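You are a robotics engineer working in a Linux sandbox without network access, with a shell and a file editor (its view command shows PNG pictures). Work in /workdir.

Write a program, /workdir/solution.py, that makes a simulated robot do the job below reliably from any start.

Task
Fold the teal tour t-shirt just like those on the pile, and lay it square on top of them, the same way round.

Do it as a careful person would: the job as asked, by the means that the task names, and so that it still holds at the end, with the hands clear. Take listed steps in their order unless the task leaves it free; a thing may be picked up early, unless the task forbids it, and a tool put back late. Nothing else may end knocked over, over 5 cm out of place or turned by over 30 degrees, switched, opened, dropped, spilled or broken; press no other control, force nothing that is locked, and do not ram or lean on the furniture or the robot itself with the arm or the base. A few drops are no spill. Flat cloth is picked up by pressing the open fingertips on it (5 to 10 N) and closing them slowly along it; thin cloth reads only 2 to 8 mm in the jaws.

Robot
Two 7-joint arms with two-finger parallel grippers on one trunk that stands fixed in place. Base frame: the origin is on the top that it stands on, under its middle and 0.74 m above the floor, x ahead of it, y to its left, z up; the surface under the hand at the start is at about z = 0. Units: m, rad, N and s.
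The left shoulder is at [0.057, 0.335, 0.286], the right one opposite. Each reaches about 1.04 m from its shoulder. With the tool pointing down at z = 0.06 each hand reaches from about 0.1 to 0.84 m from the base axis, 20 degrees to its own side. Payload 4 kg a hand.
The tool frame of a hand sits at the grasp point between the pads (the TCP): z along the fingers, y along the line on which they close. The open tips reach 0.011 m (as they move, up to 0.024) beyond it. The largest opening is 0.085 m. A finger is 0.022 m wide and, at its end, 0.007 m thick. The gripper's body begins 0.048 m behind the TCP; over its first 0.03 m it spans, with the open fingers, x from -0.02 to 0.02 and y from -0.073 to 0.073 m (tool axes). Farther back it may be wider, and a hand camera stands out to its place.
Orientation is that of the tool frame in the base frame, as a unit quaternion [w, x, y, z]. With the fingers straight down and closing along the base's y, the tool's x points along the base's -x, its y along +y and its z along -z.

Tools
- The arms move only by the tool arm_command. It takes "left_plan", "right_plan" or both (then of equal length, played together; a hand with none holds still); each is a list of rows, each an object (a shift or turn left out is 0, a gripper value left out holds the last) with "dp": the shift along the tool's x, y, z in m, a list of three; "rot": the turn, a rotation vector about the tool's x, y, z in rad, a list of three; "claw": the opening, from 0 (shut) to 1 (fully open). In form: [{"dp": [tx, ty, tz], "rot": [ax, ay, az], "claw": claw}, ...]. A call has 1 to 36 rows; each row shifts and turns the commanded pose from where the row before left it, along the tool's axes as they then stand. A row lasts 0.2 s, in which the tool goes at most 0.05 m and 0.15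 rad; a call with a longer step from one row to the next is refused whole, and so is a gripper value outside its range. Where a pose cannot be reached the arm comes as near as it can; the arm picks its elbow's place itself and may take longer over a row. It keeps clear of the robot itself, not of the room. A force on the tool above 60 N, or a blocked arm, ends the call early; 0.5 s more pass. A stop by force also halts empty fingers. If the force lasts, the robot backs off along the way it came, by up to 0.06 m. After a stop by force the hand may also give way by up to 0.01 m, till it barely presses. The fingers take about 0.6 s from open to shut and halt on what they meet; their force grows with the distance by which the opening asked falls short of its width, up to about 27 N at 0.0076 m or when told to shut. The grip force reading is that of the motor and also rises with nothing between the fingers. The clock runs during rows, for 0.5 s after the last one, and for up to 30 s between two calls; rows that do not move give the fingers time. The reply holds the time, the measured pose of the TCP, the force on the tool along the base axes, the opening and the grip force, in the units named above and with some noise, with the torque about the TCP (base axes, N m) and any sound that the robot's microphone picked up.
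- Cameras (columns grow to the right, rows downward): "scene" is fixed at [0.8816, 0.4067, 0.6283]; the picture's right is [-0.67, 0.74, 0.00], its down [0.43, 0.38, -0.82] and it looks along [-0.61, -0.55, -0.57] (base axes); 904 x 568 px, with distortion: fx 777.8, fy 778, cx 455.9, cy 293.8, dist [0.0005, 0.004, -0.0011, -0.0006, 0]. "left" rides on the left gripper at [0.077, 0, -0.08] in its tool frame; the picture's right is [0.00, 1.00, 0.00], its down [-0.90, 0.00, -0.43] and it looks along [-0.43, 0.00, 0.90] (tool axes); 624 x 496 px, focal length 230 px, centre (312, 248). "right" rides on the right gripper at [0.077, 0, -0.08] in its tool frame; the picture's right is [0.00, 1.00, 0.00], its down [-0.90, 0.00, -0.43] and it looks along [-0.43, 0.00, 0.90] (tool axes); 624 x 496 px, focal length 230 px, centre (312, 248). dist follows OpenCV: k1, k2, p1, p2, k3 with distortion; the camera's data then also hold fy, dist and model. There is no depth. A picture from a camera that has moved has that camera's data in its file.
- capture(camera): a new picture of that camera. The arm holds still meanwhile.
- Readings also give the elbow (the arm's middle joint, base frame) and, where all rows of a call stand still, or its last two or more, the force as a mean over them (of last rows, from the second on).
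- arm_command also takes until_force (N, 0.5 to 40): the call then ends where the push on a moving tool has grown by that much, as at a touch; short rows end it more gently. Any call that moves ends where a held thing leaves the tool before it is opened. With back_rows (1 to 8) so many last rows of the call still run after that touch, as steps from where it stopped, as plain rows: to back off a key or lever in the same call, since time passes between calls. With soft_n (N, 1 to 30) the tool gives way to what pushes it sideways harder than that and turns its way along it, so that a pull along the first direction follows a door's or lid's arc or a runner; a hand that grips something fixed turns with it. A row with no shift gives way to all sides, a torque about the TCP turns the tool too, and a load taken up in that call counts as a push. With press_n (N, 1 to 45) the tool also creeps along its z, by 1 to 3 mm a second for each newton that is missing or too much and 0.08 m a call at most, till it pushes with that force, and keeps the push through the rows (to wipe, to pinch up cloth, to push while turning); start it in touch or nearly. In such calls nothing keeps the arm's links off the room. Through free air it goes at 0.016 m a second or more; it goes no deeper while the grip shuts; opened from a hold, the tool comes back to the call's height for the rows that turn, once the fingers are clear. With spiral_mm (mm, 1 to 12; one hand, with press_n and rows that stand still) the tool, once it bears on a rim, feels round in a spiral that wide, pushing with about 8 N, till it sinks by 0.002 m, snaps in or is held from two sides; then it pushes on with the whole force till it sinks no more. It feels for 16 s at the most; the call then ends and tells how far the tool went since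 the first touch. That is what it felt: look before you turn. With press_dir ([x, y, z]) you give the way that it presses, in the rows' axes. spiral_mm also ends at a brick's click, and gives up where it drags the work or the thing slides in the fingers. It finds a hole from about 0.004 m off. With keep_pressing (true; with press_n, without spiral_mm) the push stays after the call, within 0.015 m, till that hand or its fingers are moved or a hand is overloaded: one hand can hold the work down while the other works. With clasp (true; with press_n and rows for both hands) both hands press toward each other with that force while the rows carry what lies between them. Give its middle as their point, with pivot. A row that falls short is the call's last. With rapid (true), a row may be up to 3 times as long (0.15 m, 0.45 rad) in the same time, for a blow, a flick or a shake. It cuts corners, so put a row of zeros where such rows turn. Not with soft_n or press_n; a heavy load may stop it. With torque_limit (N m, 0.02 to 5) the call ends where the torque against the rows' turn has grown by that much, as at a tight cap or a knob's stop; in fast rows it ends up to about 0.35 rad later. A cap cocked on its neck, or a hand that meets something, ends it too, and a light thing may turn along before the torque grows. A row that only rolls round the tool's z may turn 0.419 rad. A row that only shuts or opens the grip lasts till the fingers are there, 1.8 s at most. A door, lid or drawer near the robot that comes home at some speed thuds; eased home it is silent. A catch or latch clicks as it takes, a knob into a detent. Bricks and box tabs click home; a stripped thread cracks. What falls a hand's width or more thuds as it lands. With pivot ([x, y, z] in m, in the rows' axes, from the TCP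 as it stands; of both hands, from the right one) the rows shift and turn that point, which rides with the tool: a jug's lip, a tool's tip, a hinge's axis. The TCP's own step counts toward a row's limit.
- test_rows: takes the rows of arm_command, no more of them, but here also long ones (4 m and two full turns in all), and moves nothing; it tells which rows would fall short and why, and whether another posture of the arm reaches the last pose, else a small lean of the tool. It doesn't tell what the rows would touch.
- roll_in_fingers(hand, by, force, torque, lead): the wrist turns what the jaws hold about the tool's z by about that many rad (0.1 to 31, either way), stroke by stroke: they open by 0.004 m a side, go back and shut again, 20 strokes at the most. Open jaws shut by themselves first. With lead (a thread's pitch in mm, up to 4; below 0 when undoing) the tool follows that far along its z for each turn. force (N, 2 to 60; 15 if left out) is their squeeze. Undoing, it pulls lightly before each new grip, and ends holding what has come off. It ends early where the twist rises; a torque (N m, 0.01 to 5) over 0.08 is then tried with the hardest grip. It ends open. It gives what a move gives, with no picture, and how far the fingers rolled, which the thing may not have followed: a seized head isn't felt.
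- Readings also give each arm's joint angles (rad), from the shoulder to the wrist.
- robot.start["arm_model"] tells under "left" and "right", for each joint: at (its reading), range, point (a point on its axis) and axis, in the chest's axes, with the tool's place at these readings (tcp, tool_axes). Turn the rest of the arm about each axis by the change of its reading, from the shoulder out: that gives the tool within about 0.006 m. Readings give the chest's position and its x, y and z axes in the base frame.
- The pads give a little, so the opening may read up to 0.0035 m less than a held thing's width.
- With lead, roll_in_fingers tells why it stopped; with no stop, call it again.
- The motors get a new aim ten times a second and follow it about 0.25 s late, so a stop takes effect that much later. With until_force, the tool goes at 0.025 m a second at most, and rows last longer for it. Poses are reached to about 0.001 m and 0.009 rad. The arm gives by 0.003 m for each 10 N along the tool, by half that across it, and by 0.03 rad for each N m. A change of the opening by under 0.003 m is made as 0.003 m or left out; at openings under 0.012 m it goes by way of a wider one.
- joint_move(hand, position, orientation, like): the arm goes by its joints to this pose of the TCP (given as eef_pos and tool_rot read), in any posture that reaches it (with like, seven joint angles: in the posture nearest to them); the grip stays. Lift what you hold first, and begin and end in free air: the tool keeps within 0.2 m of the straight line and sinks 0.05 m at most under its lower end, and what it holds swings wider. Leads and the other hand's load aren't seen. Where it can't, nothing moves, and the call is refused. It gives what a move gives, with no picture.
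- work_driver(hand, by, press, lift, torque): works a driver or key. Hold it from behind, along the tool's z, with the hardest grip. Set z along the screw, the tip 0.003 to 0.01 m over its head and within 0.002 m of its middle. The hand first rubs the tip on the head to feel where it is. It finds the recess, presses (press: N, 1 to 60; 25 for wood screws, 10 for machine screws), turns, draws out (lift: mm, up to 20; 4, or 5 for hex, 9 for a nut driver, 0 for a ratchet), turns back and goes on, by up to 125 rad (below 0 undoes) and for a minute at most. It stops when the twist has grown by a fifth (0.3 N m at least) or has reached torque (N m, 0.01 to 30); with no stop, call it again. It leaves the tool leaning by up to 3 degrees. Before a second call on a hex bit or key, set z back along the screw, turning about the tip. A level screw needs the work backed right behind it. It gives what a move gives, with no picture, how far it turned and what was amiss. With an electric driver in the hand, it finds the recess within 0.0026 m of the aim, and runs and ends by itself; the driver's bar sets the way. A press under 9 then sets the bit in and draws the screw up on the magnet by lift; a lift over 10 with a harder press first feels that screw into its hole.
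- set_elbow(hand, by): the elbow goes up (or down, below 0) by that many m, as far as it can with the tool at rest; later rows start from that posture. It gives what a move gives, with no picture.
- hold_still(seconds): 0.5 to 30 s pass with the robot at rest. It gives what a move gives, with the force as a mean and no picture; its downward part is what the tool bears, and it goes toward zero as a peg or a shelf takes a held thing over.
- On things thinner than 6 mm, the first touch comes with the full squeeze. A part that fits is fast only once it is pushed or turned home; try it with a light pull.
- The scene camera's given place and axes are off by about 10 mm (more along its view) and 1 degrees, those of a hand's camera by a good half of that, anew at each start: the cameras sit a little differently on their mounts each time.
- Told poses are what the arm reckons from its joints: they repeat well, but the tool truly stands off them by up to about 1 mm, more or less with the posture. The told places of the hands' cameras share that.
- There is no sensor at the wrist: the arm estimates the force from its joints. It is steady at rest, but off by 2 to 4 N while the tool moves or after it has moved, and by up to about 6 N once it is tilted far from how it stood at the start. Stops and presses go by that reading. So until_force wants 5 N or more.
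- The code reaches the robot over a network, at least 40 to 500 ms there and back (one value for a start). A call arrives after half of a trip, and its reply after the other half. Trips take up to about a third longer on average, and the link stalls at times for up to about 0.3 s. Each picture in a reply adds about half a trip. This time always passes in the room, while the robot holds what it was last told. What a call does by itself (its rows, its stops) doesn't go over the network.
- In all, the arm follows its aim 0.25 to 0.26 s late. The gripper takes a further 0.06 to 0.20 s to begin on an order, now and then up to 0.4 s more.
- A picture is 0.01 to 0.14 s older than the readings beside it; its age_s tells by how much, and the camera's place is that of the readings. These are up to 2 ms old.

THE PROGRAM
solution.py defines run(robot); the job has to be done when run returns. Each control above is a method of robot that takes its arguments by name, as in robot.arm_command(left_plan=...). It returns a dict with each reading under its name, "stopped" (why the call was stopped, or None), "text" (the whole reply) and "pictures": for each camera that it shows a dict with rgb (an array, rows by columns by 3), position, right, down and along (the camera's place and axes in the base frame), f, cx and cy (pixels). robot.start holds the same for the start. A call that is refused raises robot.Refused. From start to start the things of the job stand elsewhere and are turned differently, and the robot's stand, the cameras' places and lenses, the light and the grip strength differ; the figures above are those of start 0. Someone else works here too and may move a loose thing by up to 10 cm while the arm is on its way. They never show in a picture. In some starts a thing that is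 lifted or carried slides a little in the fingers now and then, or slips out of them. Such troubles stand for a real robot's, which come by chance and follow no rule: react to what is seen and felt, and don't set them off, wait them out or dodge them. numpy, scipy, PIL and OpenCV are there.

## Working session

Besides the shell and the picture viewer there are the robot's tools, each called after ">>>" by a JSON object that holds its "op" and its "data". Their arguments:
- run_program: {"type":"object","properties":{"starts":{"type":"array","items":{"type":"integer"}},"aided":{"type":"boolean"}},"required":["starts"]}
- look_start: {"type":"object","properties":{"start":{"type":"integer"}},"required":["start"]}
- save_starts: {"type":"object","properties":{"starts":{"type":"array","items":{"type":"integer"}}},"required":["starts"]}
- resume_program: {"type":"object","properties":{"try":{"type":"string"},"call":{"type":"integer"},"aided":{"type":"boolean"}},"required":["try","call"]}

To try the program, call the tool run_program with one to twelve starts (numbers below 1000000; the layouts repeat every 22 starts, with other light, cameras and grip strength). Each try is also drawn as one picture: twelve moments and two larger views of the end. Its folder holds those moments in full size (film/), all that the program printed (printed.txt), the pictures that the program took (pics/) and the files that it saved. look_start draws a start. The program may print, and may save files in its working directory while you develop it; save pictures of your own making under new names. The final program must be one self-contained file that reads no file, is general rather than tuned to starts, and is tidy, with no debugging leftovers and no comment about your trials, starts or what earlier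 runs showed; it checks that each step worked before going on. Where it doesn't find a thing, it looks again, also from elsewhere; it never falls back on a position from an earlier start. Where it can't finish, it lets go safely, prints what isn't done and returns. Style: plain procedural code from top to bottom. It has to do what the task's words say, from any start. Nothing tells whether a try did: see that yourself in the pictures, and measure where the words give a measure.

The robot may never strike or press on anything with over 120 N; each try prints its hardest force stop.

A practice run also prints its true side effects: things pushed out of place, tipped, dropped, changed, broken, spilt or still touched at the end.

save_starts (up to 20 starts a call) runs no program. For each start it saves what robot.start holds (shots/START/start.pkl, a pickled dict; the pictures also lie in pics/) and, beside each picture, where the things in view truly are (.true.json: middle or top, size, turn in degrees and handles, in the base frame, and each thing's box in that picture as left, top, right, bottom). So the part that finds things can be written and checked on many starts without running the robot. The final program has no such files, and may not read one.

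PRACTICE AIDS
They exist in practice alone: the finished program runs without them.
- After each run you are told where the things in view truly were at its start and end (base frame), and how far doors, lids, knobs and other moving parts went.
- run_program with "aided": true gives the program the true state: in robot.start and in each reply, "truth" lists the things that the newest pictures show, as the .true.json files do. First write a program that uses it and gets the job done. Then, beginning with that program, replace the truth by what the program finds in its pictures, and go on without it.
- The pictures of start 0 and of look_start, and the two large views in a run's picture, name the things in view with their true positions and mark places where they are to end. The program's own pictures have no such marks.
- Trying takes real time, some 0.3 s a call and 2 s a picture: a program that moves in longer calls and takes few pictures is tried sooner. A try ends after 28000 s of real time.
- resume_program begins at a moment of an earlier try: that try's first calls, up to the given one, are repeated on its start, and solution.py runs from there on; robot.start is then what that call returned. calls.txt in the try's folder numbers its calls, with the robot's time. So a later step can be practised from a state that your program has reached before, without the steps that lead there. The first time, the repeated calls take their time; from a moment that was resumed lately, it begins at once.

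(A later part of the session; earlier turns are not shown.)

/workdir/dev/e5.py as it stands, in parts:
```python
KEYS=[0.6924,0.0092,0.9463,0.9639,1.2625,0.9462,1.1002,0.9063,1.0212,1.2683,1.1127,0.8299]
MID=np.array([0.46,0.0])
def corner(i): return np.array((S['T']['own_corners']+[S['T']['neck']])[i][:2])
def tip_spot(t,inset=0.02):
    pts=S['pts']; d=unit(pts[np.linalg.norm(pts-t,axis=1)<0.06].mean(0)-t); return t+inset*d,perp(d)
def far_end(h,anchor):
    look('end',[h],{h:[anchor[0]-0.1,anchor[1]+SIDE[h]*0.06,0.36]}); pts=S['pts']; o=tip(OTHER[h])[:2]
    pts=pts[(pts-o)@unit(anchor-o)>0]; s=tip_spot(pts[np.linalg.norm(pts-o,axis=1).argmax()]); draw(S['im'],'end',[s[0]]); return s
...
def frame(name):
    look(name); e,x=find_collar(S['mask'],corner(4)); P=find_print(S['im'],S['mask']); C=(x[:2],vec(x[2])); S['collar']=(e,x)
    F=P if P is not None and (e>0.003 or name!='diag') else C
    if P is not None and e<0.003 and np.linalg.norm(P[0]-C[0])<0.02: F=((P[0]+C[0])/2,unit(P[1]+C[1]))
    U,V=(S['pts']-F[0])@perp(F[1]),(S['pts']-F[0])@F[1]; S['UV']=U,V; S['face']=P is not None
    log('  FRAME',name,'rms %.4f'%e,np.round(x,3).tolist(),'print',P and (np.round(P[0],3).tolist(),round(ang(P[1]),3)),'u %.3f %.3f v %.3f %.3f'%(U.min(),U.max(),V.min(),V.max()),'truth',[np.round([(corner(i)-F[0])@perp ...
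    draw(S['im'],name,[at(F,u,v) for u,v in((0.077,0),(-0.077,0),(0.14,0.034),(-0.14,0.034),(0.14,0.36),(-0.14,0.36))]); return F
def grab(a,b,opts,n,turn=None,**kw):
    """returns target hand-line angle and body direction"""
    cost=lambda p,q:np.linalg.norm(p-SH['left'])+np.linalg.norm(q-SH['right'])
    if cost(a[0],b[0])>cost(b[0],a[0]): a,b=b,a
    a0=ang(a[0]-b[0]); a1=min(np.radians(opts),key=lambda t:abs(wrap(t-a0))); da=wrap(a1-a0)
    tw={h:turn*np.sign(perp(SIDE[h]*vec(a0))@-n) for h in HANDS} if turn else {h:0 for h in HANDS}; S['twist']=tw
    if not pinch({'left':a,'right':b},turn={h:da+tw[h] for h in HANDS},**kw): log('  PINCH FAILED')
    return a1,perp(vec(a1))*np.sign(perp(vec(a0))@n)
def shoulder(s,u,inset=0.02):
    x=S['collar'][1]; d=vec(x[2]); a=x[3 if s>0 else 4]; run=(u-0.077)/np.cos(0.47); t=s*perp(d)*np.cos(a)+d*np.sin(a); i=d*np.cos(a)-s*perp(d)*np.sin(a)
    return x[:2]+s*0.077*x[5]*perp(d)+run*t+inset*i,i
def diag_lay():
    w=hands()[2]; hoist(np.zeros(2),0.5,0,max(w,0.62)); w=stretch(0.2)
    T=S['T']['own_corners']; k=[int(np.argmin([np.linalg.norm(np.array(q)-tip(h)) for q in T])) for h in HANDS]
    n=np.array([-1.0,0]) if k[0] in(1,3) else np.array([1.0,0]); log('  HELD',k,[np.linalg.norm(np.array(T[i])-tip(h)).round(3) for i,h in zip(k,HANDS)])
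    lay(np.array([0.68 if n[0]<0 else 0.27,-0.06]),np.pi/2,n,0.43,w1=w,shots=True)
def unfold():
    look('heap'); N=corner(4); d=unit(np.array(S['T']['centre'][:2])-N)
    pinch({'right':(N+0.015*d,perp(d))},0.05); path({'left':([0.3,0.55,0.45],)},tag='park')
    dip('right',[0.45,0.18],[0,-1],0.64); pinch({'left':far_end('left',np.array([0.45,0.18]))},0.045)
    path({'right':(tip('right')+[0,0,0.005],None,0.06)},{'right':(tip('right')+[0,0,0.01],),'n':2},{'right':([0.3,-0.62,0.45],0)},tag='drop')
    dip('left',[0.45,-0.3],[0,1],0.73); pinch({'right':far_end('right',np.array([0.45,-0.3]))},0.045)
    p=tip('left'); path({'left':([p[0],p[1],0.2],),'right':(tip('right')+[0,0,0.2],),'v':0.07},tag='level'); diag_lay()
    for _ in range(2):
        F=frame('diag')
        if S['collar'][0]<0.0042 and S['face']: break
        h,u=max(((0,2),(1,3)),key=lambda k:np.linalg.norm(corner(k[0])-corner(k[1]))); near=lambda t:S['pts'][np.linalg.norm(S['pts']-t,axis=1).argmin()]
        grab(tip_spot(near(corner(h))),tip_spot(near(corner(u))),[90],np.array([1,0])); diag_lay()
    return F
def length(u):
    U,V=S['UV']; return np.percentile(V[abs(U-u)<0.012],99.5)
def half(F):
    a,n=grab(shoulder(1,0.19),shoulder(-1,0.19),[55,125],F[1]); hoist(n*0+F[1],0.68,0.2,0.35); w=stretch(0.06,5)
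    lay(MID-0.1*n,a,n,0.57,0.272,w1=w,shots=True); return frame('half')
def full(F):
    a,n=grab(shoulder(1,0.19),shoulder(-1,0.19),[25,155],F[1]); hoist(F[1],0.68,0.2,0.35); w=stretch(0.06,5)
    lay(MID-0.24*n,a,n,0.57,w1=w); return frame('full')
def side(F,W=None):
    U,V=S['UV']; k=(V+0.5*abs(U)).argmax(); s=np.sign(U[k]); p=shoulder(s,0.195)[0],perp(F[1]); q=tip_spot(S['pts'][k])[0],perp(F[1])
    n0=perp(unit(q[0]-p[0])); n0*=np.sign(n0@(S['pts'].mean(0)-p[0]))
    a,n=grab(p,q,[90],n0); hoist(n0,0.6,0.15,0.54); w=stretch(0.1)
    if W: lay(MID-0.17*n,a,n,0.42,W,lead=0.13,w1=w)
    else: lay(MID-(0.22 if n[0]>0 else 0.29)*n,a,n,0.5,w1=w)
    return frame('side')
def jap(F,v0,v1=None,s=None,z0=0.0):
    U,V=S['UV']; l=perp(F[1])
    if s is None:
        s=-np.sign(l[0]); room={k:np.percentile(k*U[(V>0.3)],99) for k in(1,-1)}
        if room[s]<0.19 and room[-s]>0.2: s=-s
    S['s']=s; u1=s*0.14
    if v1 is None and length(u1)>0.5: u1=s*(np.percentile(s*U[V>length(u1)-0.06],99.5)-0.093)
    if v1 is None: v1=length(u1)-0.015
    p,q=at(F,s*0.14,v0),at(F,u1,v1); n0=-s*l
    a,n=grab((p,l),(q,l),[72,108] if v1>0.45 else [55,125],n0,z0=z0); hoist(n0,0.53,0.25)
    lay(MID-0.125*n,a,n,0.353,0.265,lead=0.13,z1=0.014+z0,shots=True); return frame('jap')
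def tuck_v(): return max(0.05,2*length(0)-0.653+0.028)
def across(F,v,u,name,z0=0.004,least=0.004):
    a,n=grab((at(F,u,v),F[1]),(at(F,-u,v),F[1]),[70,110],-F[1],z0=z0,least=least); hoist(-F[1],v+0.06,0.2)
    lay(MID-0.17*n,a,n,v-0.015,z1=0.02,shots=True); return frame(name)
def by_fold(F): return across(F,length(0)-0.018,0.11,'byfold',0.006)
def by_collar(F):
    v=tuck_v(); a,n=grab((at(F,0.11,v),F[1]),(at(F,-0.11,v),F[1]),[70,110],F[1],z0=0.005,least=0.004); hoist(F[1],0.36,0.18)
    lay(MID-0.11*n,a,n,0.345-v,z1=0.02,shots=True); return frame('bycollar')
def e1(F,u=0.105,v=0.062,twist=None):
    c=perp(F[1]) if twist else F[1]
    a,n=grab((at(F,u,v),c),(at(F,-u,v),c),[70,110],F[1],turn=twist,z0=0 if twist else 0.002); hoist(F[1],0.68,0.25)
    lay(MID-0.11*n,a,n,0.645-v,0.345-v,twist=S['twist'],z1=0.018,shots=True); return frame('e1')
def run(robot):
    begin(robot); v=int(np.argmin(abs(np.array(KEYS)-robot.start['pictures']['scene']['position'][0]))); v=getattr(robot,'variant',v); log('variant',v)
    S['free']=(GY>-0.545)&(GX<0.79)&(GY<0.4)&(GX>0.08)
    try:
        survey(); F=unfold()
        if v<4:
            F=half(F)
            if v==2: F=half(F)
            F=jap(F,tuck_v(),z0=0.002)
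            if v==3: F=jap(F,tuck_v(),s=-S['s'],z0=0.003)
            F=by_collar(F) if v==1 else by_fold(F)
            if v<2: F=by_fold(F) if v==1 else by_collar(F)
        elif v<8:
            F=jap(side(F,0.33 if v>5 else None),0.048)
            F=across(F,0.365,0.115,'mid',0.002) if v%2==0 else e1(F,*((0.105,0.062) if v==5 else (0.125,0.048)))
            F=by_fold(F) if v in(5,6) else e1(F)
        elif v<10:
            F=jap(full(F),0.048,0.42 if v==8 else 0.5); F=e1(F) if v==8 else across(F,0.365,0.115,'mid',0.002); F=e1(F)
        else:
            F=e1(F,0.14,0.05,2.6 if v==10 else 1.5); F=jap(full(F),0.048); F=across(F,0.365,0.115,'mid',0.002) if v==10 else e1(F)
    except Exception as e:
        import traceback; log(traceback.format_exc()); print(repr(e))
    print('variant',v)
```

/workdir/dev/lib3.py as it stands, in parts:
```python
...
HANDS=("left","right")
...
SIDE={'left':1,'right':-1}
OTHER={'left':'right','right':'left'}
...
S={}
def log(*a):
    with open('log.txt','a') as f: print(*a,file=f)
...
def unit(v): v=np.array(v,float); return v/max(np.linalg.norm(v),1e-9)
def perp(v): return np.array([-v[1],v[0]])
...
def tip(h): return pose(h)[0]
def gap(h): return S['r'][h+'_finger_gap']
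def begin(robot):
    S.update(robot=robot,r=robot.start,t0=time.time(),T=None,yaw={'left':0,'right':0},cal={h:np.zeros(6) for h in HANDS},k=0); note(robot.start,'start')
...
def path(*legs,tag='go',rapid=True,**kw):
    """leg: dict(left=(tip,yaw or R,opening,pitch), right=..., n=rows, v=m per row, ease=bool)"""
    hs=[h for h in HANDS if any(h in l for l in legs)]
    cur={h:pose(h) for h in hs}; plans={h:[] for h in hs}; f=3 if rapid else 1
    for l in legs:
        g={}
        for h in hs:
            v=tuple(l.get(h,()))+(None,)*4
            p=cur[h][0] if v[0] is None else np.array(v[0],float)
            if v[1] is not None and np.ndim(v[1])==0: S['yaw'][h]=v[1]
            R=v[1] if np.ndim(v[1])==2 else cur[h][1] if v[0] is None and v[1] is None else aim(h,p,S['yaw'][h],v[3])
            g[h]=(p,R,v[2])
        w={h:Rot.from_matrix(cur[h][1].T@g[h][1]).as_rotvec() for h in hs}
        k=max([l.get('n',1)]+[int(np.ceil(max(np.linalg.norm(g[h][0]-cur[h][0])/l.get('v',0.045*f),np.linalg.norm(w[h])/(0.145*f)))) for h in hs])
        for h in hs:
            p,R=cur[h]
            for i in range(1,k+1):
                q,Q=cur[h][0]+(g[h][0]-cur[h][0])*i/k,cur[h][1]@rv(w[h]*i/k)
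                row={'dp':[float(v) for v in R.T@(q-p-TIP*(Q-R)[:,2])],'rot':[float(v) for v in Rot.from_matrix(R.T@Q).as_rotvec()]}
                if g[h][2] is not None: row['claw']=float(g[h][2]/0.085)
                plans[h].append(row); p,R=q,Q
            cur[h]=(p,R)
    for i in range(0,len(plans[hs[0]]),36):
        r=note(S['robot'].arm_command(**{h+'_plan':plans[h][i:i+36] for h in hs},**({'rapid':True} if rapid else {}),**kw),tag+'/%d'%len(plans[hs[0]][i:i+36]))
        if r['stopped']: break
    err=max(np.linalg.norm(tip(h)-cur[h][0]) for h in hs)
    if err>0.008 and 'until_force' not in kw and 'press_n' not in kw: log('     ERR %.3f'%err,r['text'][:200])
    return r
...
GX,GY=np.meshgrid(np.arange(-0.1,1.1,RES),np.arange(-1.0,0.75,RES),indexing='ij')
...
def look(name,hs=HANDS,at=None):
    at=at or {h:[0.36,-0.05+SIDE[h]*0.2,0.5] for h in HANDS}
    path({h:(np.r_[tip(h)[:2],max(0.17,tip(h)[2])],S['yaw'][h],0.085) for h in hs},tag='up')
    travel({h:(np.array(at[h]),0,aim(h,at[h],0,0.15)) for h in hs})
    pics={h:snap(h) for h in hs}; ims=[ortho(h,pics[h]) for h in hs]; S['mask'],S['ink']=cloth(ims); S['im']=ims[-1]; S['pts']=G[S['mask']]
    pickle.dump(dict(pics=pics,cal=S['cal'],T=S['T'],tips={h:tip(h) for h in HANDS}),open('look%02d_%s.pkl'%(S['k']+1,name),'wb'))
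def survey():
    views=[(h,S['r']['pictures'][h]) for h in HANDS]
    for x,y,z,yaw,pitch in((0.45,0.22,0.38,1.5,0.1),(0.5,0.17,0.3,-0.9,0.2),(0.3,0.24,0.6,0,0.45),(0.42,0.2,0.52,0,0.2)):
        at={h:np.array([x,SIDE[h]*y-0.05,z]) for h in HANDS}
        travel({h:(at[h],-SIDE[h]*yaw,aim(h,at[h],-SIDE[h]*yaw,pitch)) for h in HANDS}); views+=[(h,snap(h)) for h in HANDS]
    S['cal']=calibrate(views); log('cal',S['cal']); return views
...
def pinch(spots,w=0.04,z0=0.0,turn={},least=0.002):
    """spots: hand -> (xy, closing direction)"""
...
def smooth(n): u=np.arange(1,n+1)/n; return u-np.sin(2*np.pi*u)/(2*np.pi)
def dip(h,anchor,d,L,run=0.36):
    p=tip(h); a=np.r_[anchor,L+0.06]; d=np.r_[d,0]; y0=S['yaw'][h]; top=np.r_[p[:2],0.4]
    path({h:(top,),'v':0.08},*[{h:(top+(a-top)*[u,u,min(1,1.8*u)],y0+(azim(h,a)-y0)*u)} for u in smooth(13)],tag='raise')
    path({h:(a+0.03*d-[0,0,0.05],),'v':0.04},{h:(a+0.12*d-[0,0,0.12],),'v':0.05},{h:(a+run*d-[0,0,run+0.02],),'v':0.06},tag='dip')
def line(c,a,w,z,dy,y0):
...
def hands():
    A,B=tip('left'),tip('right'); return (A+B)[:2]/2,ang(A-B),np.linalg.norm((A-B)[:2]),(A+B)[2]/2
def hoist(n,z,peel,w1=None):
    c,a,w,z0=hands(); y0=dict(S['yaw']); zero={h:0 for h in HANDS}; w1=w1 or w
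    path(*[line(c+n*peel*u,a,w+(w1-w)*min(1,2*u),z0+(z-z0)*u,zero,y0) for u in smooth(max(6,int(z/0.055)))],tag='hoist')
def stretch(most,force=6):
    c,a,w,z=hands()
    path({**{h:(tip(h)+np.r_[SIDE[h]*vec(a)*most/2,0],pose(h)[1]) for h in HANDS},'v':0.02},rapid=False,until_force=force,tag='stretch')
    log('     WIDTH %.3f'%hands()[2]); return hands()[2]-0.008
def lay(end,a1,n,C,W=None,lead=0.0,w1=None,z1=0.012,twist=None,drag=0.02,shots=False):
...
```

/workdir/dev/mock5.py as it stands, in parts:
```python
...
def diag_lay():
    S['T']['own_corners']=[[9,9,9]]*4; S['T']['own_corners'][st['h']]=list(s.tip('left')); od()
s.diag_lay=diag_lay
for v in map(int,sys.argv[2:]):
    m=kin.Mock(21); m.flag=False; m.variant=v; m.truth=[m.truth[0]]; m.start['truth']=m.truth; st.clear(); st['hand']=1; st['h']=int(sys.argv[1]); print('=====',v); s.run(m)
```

```bash
cd /workdir; python3 - <<'E'
s=open('dev/lib3.py').read()
s=s.replace("S={}\n","S={}\nclass Dropped(Exception): pass\n",1)
s=s.replace("""        if r['stopped']: break
    err=""","""        if r['stopped'] and 'left the tool' in r['stopped']: raise Dropped(r['stopped'])
        if r['stopped']: break
    err=""")
s=s.replace("""def dip(h,anchor,d,L,run=0.36):""","""def dip(h,anchor,d,L,run=0.36,drag=False):""")
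s=s.replace("""    path({h:(a+0.03*d-[0,0,0.05],),'v':0.04},""","""    if drag: return path(*[{h:(a+s*d-[0,0,z],),'v':0.05} for s,z in((0.03,0.05),(0.11,0.15),(0.34,0.2),(0.48,0.33))],tag='dip')
    path({h:(a+0.03*d-[0,0,0.05],),'v':0.04},""")
open('dev/lib3.py','w').write(s)
e=open('dev/e5.py').read()
a=e.index('def diag_lay'); b=e.index('def length')
e=e[:a]+'''def diag_lay():
    path({h:(np.r_[tip(h)[:2],0.2],) for h in HANDS}|{'v':0.07},tag='level')
    w=hands()[2]; hoist(np.zeros(2),0.5,0,max(w,0.62)); w=stretch(0.2)
    T=S['T']['own_corners']; D={h:[np.linalg.norm(np.array(q)-tip(h)) for q in T] for h in HANDS}; k=min(((0,2),(1,3),(2,0),(3,1)),key=lambda k:D['left'][k[0]]+D['right'][k[1]]); S['held']=k
    n=np.array([-1.0,0]) if k[0] in(1,2) else np.array([1.0,0]); log('  HELD',k,round(D['left'][k[0]],3),round(D['right'][k[1]],3))
    lay(np.array([0.66 if n[0]<0 else 0.27,-0.06]),np.pi/2,n,0.43,w1=w)
def hang(h,L,drag=False):
    o=OTHER[h]; y=0.18 if h=='right' else -0.3
    if tip(o)[2]<0.4 or SIDE[o]*tip(o)[1]<0.45: path({o:(tip(o)+[0,0,0.005],None,0.06)},{o:(tip(o)+[0,0,0.01],),'n':2},{o:([0.3,SIDE[o]*0.6,0.45],0)},tag='park')
    dip(h,[0.45,y-SIDE[h]*0.1*drag],[0,SIDE[h]],L,drag=drag)
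    if not pinch({o:far_end(o,np.array([0.45,y]))},0.045): raise Dropped('no pinch')
def one(spot):
    h='left' if spot[0][1]>0.05 else 'right'
    if not pinch({h:spot},0.045): raise Dropped('no pinch')
    return h
def unfold(first,drag):
    look('heap'); N=corner(4); d=unit(np.array(S['T']['centre'][:2])-N); pts=S['pts']
    h=one((N+0.015*d,perp(d)) if first else tip_spot(pts[np.linalg.norm(pts-pts.mean(0),axis=1).argmax()]))
    hang(h,0.64 if first else 0.72); hang(OTHER[h],0.74,drag); diag_lay()
    for _ in range(3):
        F=frame('diag')
        if S['collar'][0]<0.004 and np.linalg.norm(S['collar'][1][:2]-corner(4))<0.04 and min(S['collar'][1][3:5])>0.2: return F
        pts=S['pts']; u=corner(5-max(S['held'])); hang(one(tip_spot(pts[np.linalg.norm(pts-u,axis=1).argmin()])),0.76,True); diag_lay()
    raise Dropped('no collar')
'''+e[b:]
a=e.index('def half'); b=e.index('def full')
e=e[:a]+'''def half(F,u=0.19,twist=None,L=0.36):
    p,q=shoulder(1,u,0.016),shoulder(-1,u,0.016); w=np.linalg.norm(p[0]-q[0]); v=0.066+(u-0.206)*0.55+0.014
    a,n=grab(p,q,[55,125],F[1],turn=twist); hoist(F[1],0.68,0.2,w-0.02); w=stretch(0.08,5)
    lay(MID-0.1*n,a,n,0.65-v,L-v-0.012,w1=w,twist=S['twist'],shots=True); return frame('half')
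'''+e[b:]
e=e.replace("def jap(F,v0,v1=None,s=None,z0=0.0):","def jap(F,v0,v1=None,s=None,z0=0.0,lead=0.13):").replace("0.353,0.265,lead=0.13,","0.353,0.265,lead=lead,")
e=e.replace("if not pinch({'left':a,'right':b},turn={h:da+tw[h] for h in HANDS},**kw): log('  PINCH FAILED')","if not pinch({'left':a,'right':b},turn={h:da+tw[h] for h in HANDS},**kw): log('  PINCH FAILED')\n    if time.time()-S['t0']>3400: raise TimeoutError")
e=e.replace("MID-(0.22 if n[0]>0 else 0.29)*n","MID-(0.25 if n[0]>0 else 0.29)*n")
a=e.index('def run(robot)')
e=e[:a]+'''def run(robot):
    begin(robot); v=int(np.argmin(abs(np.array(KEYS)-robot.start['pictures']['scene']['position'][0]))); v=robot.start.get('variant',v); log('variant',v)
    S['free']=(GY>-0.545)&(GX<0.79)&(GY<0.4)&(GX>0.08); survey()
    for attempt in range(3):
        try:
            F=unfold(attempt==0,v%3>0)
            if v in(3,7,11): F=side(F)
            if v in(3,7):
                F=jap(F,0.048); F=across(F,0.365,0.115,'mid',0.002) if v==3 else e1(F); F=by_collar(F) if v==3 else by_fold(F)
            else:
                u,tw,L={0:(0.19,None,0.36),1:(0.19,0.6,0.35),2:(0.15,0.8,0.36),4:(0.19,None,0.35),5:(0.25,None,0.36),6:(0.19,0.6,0.36),8:(0.15,None,0.35),9:(0.25,0.5,0.36),10:(0.205,None,0.36),11:(0.19,None,0.36)}[v]
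                F=half(F,u,tw,L)
                if v in(4,10): F=half(F,u,tw,L)
                F=jap(F,tuck_v(),z0=0.002,lead=0.13 if v%2 else 0.05)
                F=by_collar(F) if v%4<2 else by_fold(F)
                if v in(0,6): F=by_fold(F) if v==0 else by_collar(F)
            break
        except Dropped as e:
            log('DROPPED',e)
            if time.time()-S['t0']>2000: break
            for h in HANDS:
                if gap(h)<0.02 and gap(h)>0.001 and tip(h)[2]>0.1: path({h:([0.45,-0.05,max(0.3,tip(h)[2])],),OTHER[h]:([0.35,-SIDE[h]*0.5,0.4],0,0.06),'v':0.06},{h:([0.45,SIDE[h]*0.12,0.08],),'v':0.07},tag='down')
            path({h:(None,None,0.06) for h in HANDS},{'n':2},tag='free')
        except Exception as e:
            import traceback; log(traceback.format_exc()); print(repr(e)); break
    print('variant',v)
'''
open('dev/e7.py','w').write(e)
m=open('dev/mock5.py').read()
m=m.replace("m.variant=v;","m.start['variant']=v;").replace("S['T']['own_corners']=[[9,9,9]]*4; S['T']['own_corners'][st['h']]=list(s.tip('left')); od()","S['T']['own_corners']=[[0.4,0,0]]*4; S['T']['own_corners'][st['h']]=list(s.tip('left')); S['T']['own_corners'][st['h']+2]=list(s.tip('right')); od()")
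open('dev/mock5.py','w').write(m)
E
cat dev/lib3.py dev/e7.py > solution.py; rm -f /tmp/m/log.txt; python3 dev/mock5.py 1 0 1 2 3 5 7 9 11 2>&1 | cut -c1-220 | tr '\n' ' ' | sed 's/=====/\n/g'; grep -A8 Traceback /tmp/m/log.txt | head -30
```

```text
 0   look heap t=56   look end t=82   look end t=104   look diag t=138   look half t=176   look jap t=211   look bycollar t=247   look byfold t=288 variant 0 
 1   look heap t=56   look end t=82   look end t=105   look diag t=139   look half t=177   look jap t=213   look bycollar t=248 variant 1 
 2   look heap t=56   look end t=82   look end t=105   look diag t=139   look half t=178   look jap t=213   look byfold t=251 variant 2 
 3   look heap t=56   look end t=82   look end t=104   look diag t=138   look side t=176   look jap t=222   look mid t=259   look bycollar t=297 variant 3 
 5   look heap t=56   look end t=82   look end t=105   look diag t=139   look half t=177   look jap t=213   look bycollar t=248 variant 5 
 7   look heap t=56   look end t=82   look end t=105   look diag t=139   look side t=177   look jap t=222    !!!!  {'left': array([0., 0.]), 'right': array([0., 0.])} gap 0.11 low 0.34 post 0.25      in over/3 [[0.98, 1.24, -0.0, 0.59, 0.0, 1.11, -0.67], [0.36, 0.51, 0.0, 2.43, -0.0, 0.29, -0.67]] [array([ 0.48, -0.3 ,  0.04]), array([ 0.29, -0.24,  0.04])]    !!!!  {'left': array([0., 0.]), 'right': array([0., 0.])} gap 0.11 low 0.33 post 0.25      in pinch/10 [[0.98, 1.25, -0.0, 0.6, 0.0, 1.09, -0.68], [0.36, 0.54, -0.0, 2.44, 0.01, 0.25, -0.66]] [array([ 0.48, -0.3 ,  0.03]), array([ 0.29, -0.24,  0.03])]    !!!!  {'left': array([0., 0.]), 'right': array([0., 0.])} gap 0.10 low 0.33 post 0.25      in hoist/12 [[0.66, 0.31, -0.01, 0.6, 0.0, 1.3, -0.36], [0.74, 0.1, -0.1, 0.6, 0.02, 1.79, -1.14]] [array([ 0.55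, -0.06,  0.69]), array([ 0.35, -0.02,  0.7 ])]   look e1 t=262   look byfold t=302 variant 7 
 9   look heap t=56   look end t=82   look end t=104   look diag t=138   look half t=176   look jap t=212   look bycollar t=247 variant 9 
 11   look heap t=56   look end t=82   look end t=105   look diag t=139   look side t=177   look half t=221   look jap t=258   look byfold t=293 variant 11 
```

>>> {"op": "run_program", "data": {"starts": [21,43,65,87,109,131,153,175,197,219,241,263], "aided": true}}

```text
start 21: the program ran to its end; ended at 238 s after 88 calls; force stops 0; side effects: w tee is still touched; picture: runs/014_start21/film.png
truly, at the start (base frame, m): teal tour t-shirt middle [0.622, -0.396, 0.041], its own corners (two of the hem, then the upper outer ends) [[0.484, -0.358, 0.002], [0.621, -0.377, 0.001], [0.539, -0.476, 0.003], [0.549, -0.32, 0.001]], the middle of its top edge [0.762, -0.399, 0.009], 13% lying open; folded tour t-shirt middle [0.536, -0.707, 0.049], turned 94.0 degrees; folded tour t-shirt middle [0.527, -0.709, 0.029], turned 95.0 degrees; folded tour t-shirt middle [0.521, -0.712, 0.009], turned 93.0 degrees
truly, at the end (base frame, m): teal tour t-shirt middle [0.468, -0.295, 0.121], its own corners (two of the hem, then the upper outer ends) [[0.451, -0.407, 0.497], [0.455, -0.46, 0.088], [0.389, -0.002, 0.005], [0.512, -0.394, 0.001]], the middle of its top edge [0.476, -0.151, 0.002], 17% lying open
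variant 0

start 43: the program ran to its end; ended at 261 s after 103 calls; force stops 0; side effects: none; picture: runs/014_start43/film.png
truly, at the start (base frame, m): teal tour t-shirt middle [0.622, -0.396, 0.041], its own corners (two of the hem, then the upper outer ends) [[0.484, -0.358, 0.002], [0.621, -0.377, 0.001], [0.539, -0.476, 0.003], [0.549, -0.32, 0.001]], the middle of its top edge [0.762, -0.399, 0.009], 13% lying open; folded tour t-shirt middle [0.536, -0.707, 0.049], turned 94.0 degrees; folded tour t-shirt middle [0.527, -0.709, 0.029], turned 95.0 degrees; folded tour t-shirt middle [0.521, -0.712, 0.009], turned 93.0 degrees
truly, at the end (base frame, m): teal tour t-shirt middle [0.489, 0.01, 0.018], its own corners (two of the hem, then the upper outer ends) [[0.456, -0.123, 0.002], [0.349, 0.119, 0.001], [0.485, 0.176, 0.005], [0.635, -0.194, 0.011]], the middle of its top edge [0.375, -0.019, 0.014], 32% lying open
variant 1

start 65: the program ran to its end; ended at 274 s after 106 calls; force stops 0; side effects: none; picture: runs/014_start65/film.png
truly, at the start (base frame, m): teal tour t-shirt middle [0.622, -0.396, 0.041], its own corners (two of the hem, then the upper outer ends) [[0.484, -0.358, 0.002], [0.621, -0.377, 0.001], [0.539, -0.476, 0.003], [0.549, -0.32, 0.001]], the middle of its top edge [0.762, -0.399, 0.009], 13% lying open; folded tour t-shirt middle [0.536, -0.707, 0.049], turned 94.0 degrees; folded tour t-shirt middle [0.527, -0.709, 0.029], turned 95.0 degrees; folded tour t-shirt middle [0.521, -0.712, 0.009], turned 93.0 degrees
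truly, at the end (base frame, m): teal tour t-shirt middle [0.43, 0.049, 0.025], its own corners (two of the hem, then the upper outer ends) [[0.324, -0.041, 0.002], [0.383, 0.028, 0.002], [0.335, 0.15, 0.015], [0.503, -0.077, 0.001]], the middle of its top edge [0.346, -0.037, 0.022], 22% lying open
variant 2

start 87: the program ran to its end; ended at 317 s after 121 calls; force stops 0; side effects: none; picture: runs/014_start87/film.png
truly, at the start (base frame, m): teal tour t-shirt middle [0.622, -0.396, 0.041], its own corners (two of the hem, then the upper outer ends) [[0.484, -0.358, 0.002], [0.621, -0.378, 0.001], [0.539, -0.476, 0.003], [0.549, -0.32, 0.001]], the middle of its top edge [0.762, -0.399, 0.009], 13% lying open; folded tour t-shirt middle [0.536, -0.708, 0.049], turned 94.0 degrees; folded tour t-shirt middle [0.527, -0.709, 0.029], turned 95.0 degrees; folded tour t-shirt middle [0.521, -0.712, 0.009], turned 93.0 degrees
truly, at the end (base frame, m): teal tour t-shirt middle [0.468, -0.027, 0.019], its own corners (two of the hem, then the upper outer ends) [[0.456, -0.125, 0.004], [0.421, 0.027, 0.005], [0.391, 0.063, 0.019], [0.494, -0.095, 0.019]], the middle of its top edge [0.472, 0.002, 0.016], 28% lying open
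variant 3

start 109: the program ran to its end; ended at 259 s after 107 calls; force stops 0; side effects: none; picture: runs/014_start109/film.png
truly, at the start (base frame, m): teal tour t-shirt middle [0.622, -0.396, 0.041], its own corners (two of the hem, then the upper outer ends) [[0.484, -0.358, 0.002], [0.621, -0.378, 0.001], [0.539, -0.476, 0.003], [0.549, -0.32, 0.001]], the middle of its top edge [0.762, -0.399, 0.009], 13% lying open; folded tour t-shirt middle [0.536, -0.708, 0.049], turned 94.0 degrees; folded tour t-shirt middle [0.527, -0.709, 0.029], turned 95.0 degrees; folded tour t-shirt middle [0.521, -0.712, 0.009], turned 93.0 degrees
truly, at the end (base frame, m): teal tour t-shirt middle [0.513, 0.002, 0.022], its own corners (two of the hem, then the upper outer ends) [[0.42, 0.101, 0.004], [0.304, 0.177, 0.002], [0.459, 0.054, 0.001], [0.561, -0.184, 0.001]], the middle of its top edge [0.572, -0.055, 0.053], 27% lying open
IndexError('index -1 is out of bounds for axis 0 with size 0')
variant 4

start 131: the program ran to its end; ended at 348 s after 139 calls; force stops 0; side effects: none; picture: runs/014_start131/film.png
truly, at the start (base frame, m): teal tour t-shirt middle [0.622, -0.396, 0.041], its own corners (two of the hem, then the upper outer ends) [[0.484, -0.358, 0.002], [0.621, -0.377, 0.001], [0.539, -0.476, 0.003], [0.549, -0.32, 0.001]], the middle of its top edge [0.762, -0.399, 0.009], 13% lying open; folded tour t-shirt middle [0.536, -0.707, 0.049], turned 94.0 degrees; folded tour t-shirt middle [0.527, -0.709, 0.029], turned 95.0 degrees; folded tour t-shirt middle [0.521, -0.712, 0.009], turned 93.0 degrees
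truly, at the end (base frame, m): teal tour t-shirt middle [0.362, 0.024, 0.026], its own corners (two of the hem, then the upper outer ends) [[0.396, 0.124, 0.003], [0.352, 0.165, 0.027], [0.364, 0.027, 0.001], [0.346, 0.092, 0.031]], the middle of its top edge [0.335, -0.052, 0.074], 19% lying open
variant 5

start 153: the program ran to its end; ended at 294 s after 124 calls; force stops 0; side effects: none; picture: runs/014_start153/film.png
truly, at the start (base frame, m): teal tour t-shirt middle [0.622, -0.396, 0.041], its own corners (two of the hem, then the upper outer ends) [[0.484, -0.358, 0.002], [0.621, -0.378, 0.001], [0.539, -0.476, 0.003], [0.549, -0.32, 0.001]], the middle of its top edge [0.762, -0.399, 0.009], 13% lying open; folded tour t-shirt middle [0.536, -0.708, 0.049], turned 94.0 degrees; folded tour t-shirt middle [0.527, -0.709, 0.029], turned 95.0 degrees; folded tour t-shirt middle [0.521, -0.712, 0.009], turned 93.0 degrees
truly, at the end (base frame, m): teal tour t-shirt middle [0.487, 0.045, 0.017], its own corners (two of the hem, then the upper outer ends) [[0.51, -0.113, 0.004], [0.37, 0.045, 0.001], [0.467, 0.116, 0.001], [0.486, 0.055, 0.007]], the middle of its top edge [0.412, 0.083, 0.023], 30% lying open
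variant 6

start 175: the program ran to its end; ended at 362 s after 146 calls; force stops 0; side effects: none; picture: runs/014_start175/film.png
truly, at the start (base frame, m): teal tour t-shirt middle [0.622, -0.396, 0.041], its own corners (two of the hem, then the upper outer ends) [[0.484, -0.358, 0.002], [0.621, -0.378, 0.001], [0.539, -0.476, 0.003], [0.549, -0.32, 0.001]], the middle of its top edge [0.762, -0.399, 0.009], 13% lying open; folded tour t-shirt middle [0.536, -0.708, 0.049], turned 94.0 degrees; folded tour t-shirt middle [0.527, -0.709, 0.029], turned 95.0 degrees; folded tour t-shirt middle [0.521, -0.712, 0.009], turned 93.0 degrees
truly, at the end (base frame, m): teal tour t-shirt middle [0.524, -0.109, 0.031], its own corners (two of the hem, then the upper outer ends) [[0.55, -0.003, 0.005], [0.457, -0.163, 0.008], [0.424, -0.152, 0.065], [0.685, -0.052, 0.013]], the middle of its top edge [0.548, -0.103, 0.048], 16% lying open
variant 7

start 197: the program ran to its end; ended at 346 s after 129 calls; force stops 0; side effects: none; picture: runs/014_start197/film.png
truly, at the start (base frame, m): teal tour t-shirt middle [0.622, -0.396, 0.041], its own corners (two of the hem, then the upper outer ends) [[0.484, -0.358, 0.002], [0.621, -0.378, 0.001], [0.539, -0.476, 0.003], [0.549, -0.32, 0.001]], the middle of its top edge [0.762, -0.399, 0.009], 13% lying open; folded tour t-shirt middle [0.536, -0.708, 0.049], turned 94.0 degrees; folded tour t-shirt middle [0.527, -0.709, 0.029], turned 95.0 degrees; folded tour t-shirt middle [0.521, -0.712, 0.009], turned 93.0 degrees
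truly, at the end (base frame, m): teal tour t-shirt middle [0.402, 0.01, 0.027], its own corners (two of the hem, then the upper outer ends) [[0.491, 0.129, 0.005], [0.34, 0.13, 0.012], [0.417, -0.042, 0.052], [0.47, -0.086, 0.001]], the middle of its top edge [0.295, 0.005, 0.029], 21% lying open
variant 8

start 219: the program ran to its end; ended at 334 s after 129 calls; force stops 0; side effects: none; picture: runs/014_start219/film.png
truly, at the start (base frame, m): teal tour t-shirt middle [0.622, -0.396, 0.041], its own corners (two of the hem, then the upper outer ends) [[0.484, -0.358, 0.002], [0.621, -0.378, 0.001], [0.539, -0.476, 0.003], [0.549, -0.32, 0.001]], the middle of its top edge [0.762, -0.399, 0.009], 13% lying open; folded tour t-shirt middle [0.536, -0.708, 0.049], turned 94.0 degrees; folded tour t-shirt middle [0.527, -0.709, 0.029], turned 95.0 degrees; folded tour t-shirt middle [0.521, -0.712, 0.009], turned 93.0 degrees
truly, at the end (base frame, m): teal tour t-shirt middle [0.413, -0.026, 0.02], its own corners (two of the hem, then the upper outer ends) [[0.477, -0.092, 0.002], [0.434, -0.152, 0.002], [0.349, -0.129, 0.001], [0.434, 0.061, 0.012]], the middle of its top edge [0.539, -0.065, 0.002], 29% lying open
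variant 9

start 241: the program ran to its end; ended at 349 s after 146 calls; force stops 0; side effects: none; picture: runs/014_start241/film.png
truly, at the start (base frame, m): teal tour t-shirt middle [0.622, -0.396, 0.041], its own corners (two of the hem, then the upper outer ends) [[0.484, -0.358, 0.002], [0.621, -0.378, 0.001], [0.539, -0.476, 0.003], [0.549, -0.32, 0.001]], the middle of its top edge [0.762, -0.399, 0.009], 13% lying open; folded tour t-shirt middle [0.536, -0.708, 0.049], turned 94.0 degrees; folded tour t-shirt middle [0.527, -0.709, 0.029], turned 95.0 degrees; folded tour t-shirt middle [0.521, -0.712, 0.009], turned 93.0 degrees
truly, at the end (base frame, m): teal tour t-shirt middle [0.421, -0.012, 0.028], its own corners (two of the hem, then the upper outer ends) [[0.353, 0.139, 0.002], [0.59, 0.176, 0.004], [0.468, -0.031, 0.001], [0.415, -0.142, 0.001]], the middle of its top edge [0.339, -0.138, 0.021], 23% lying open
variant 10

start 263: the program ran to its end; ended at 409 s after 156 calls; force stops 0; side effects: none; picture: runs/014_start263/film.png
truly, at the start (base frame, m): teal tour t-shirt middle [0.622, -0.396, 0.041], its own corners (two of the hem, then the upper outer ends) [[0.484, -0.358, 0.002], [0.621, -0.378, 0.001], [0.539, -0.476, 0.003], [0.549, -0.32, 0.001]], the middle of its top edge [0.762, -0.399, 0.009], 13% lying open; folded tour t-shirt middle [0.536, -0.708, 0.049], turned 94.0 degrees; folded tour t-shirt middle [0.527, -0.709, 0.029], turned 95.0 degrees; folded tour t-shirt middle [0.521, -0.712, 0.009], turned 93.0 degrees
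truly, at the end (base frame, m): teal tour t-shirt middle [0.379, -0.186, 0.026], its own corners (two of the hem, then the upper outer ends) [[0.511, -0.049, 0.004], [0.395, -0.226, 0.012], [0.299, -0.2, 0.012], [0.505, -0.284, 0.02]], the middle of its top edge [0.308, -0.184, 0.025], 18% lying open
IndexError('index -1 is out of bounds for axis 0 with size 0')
variant 11
```

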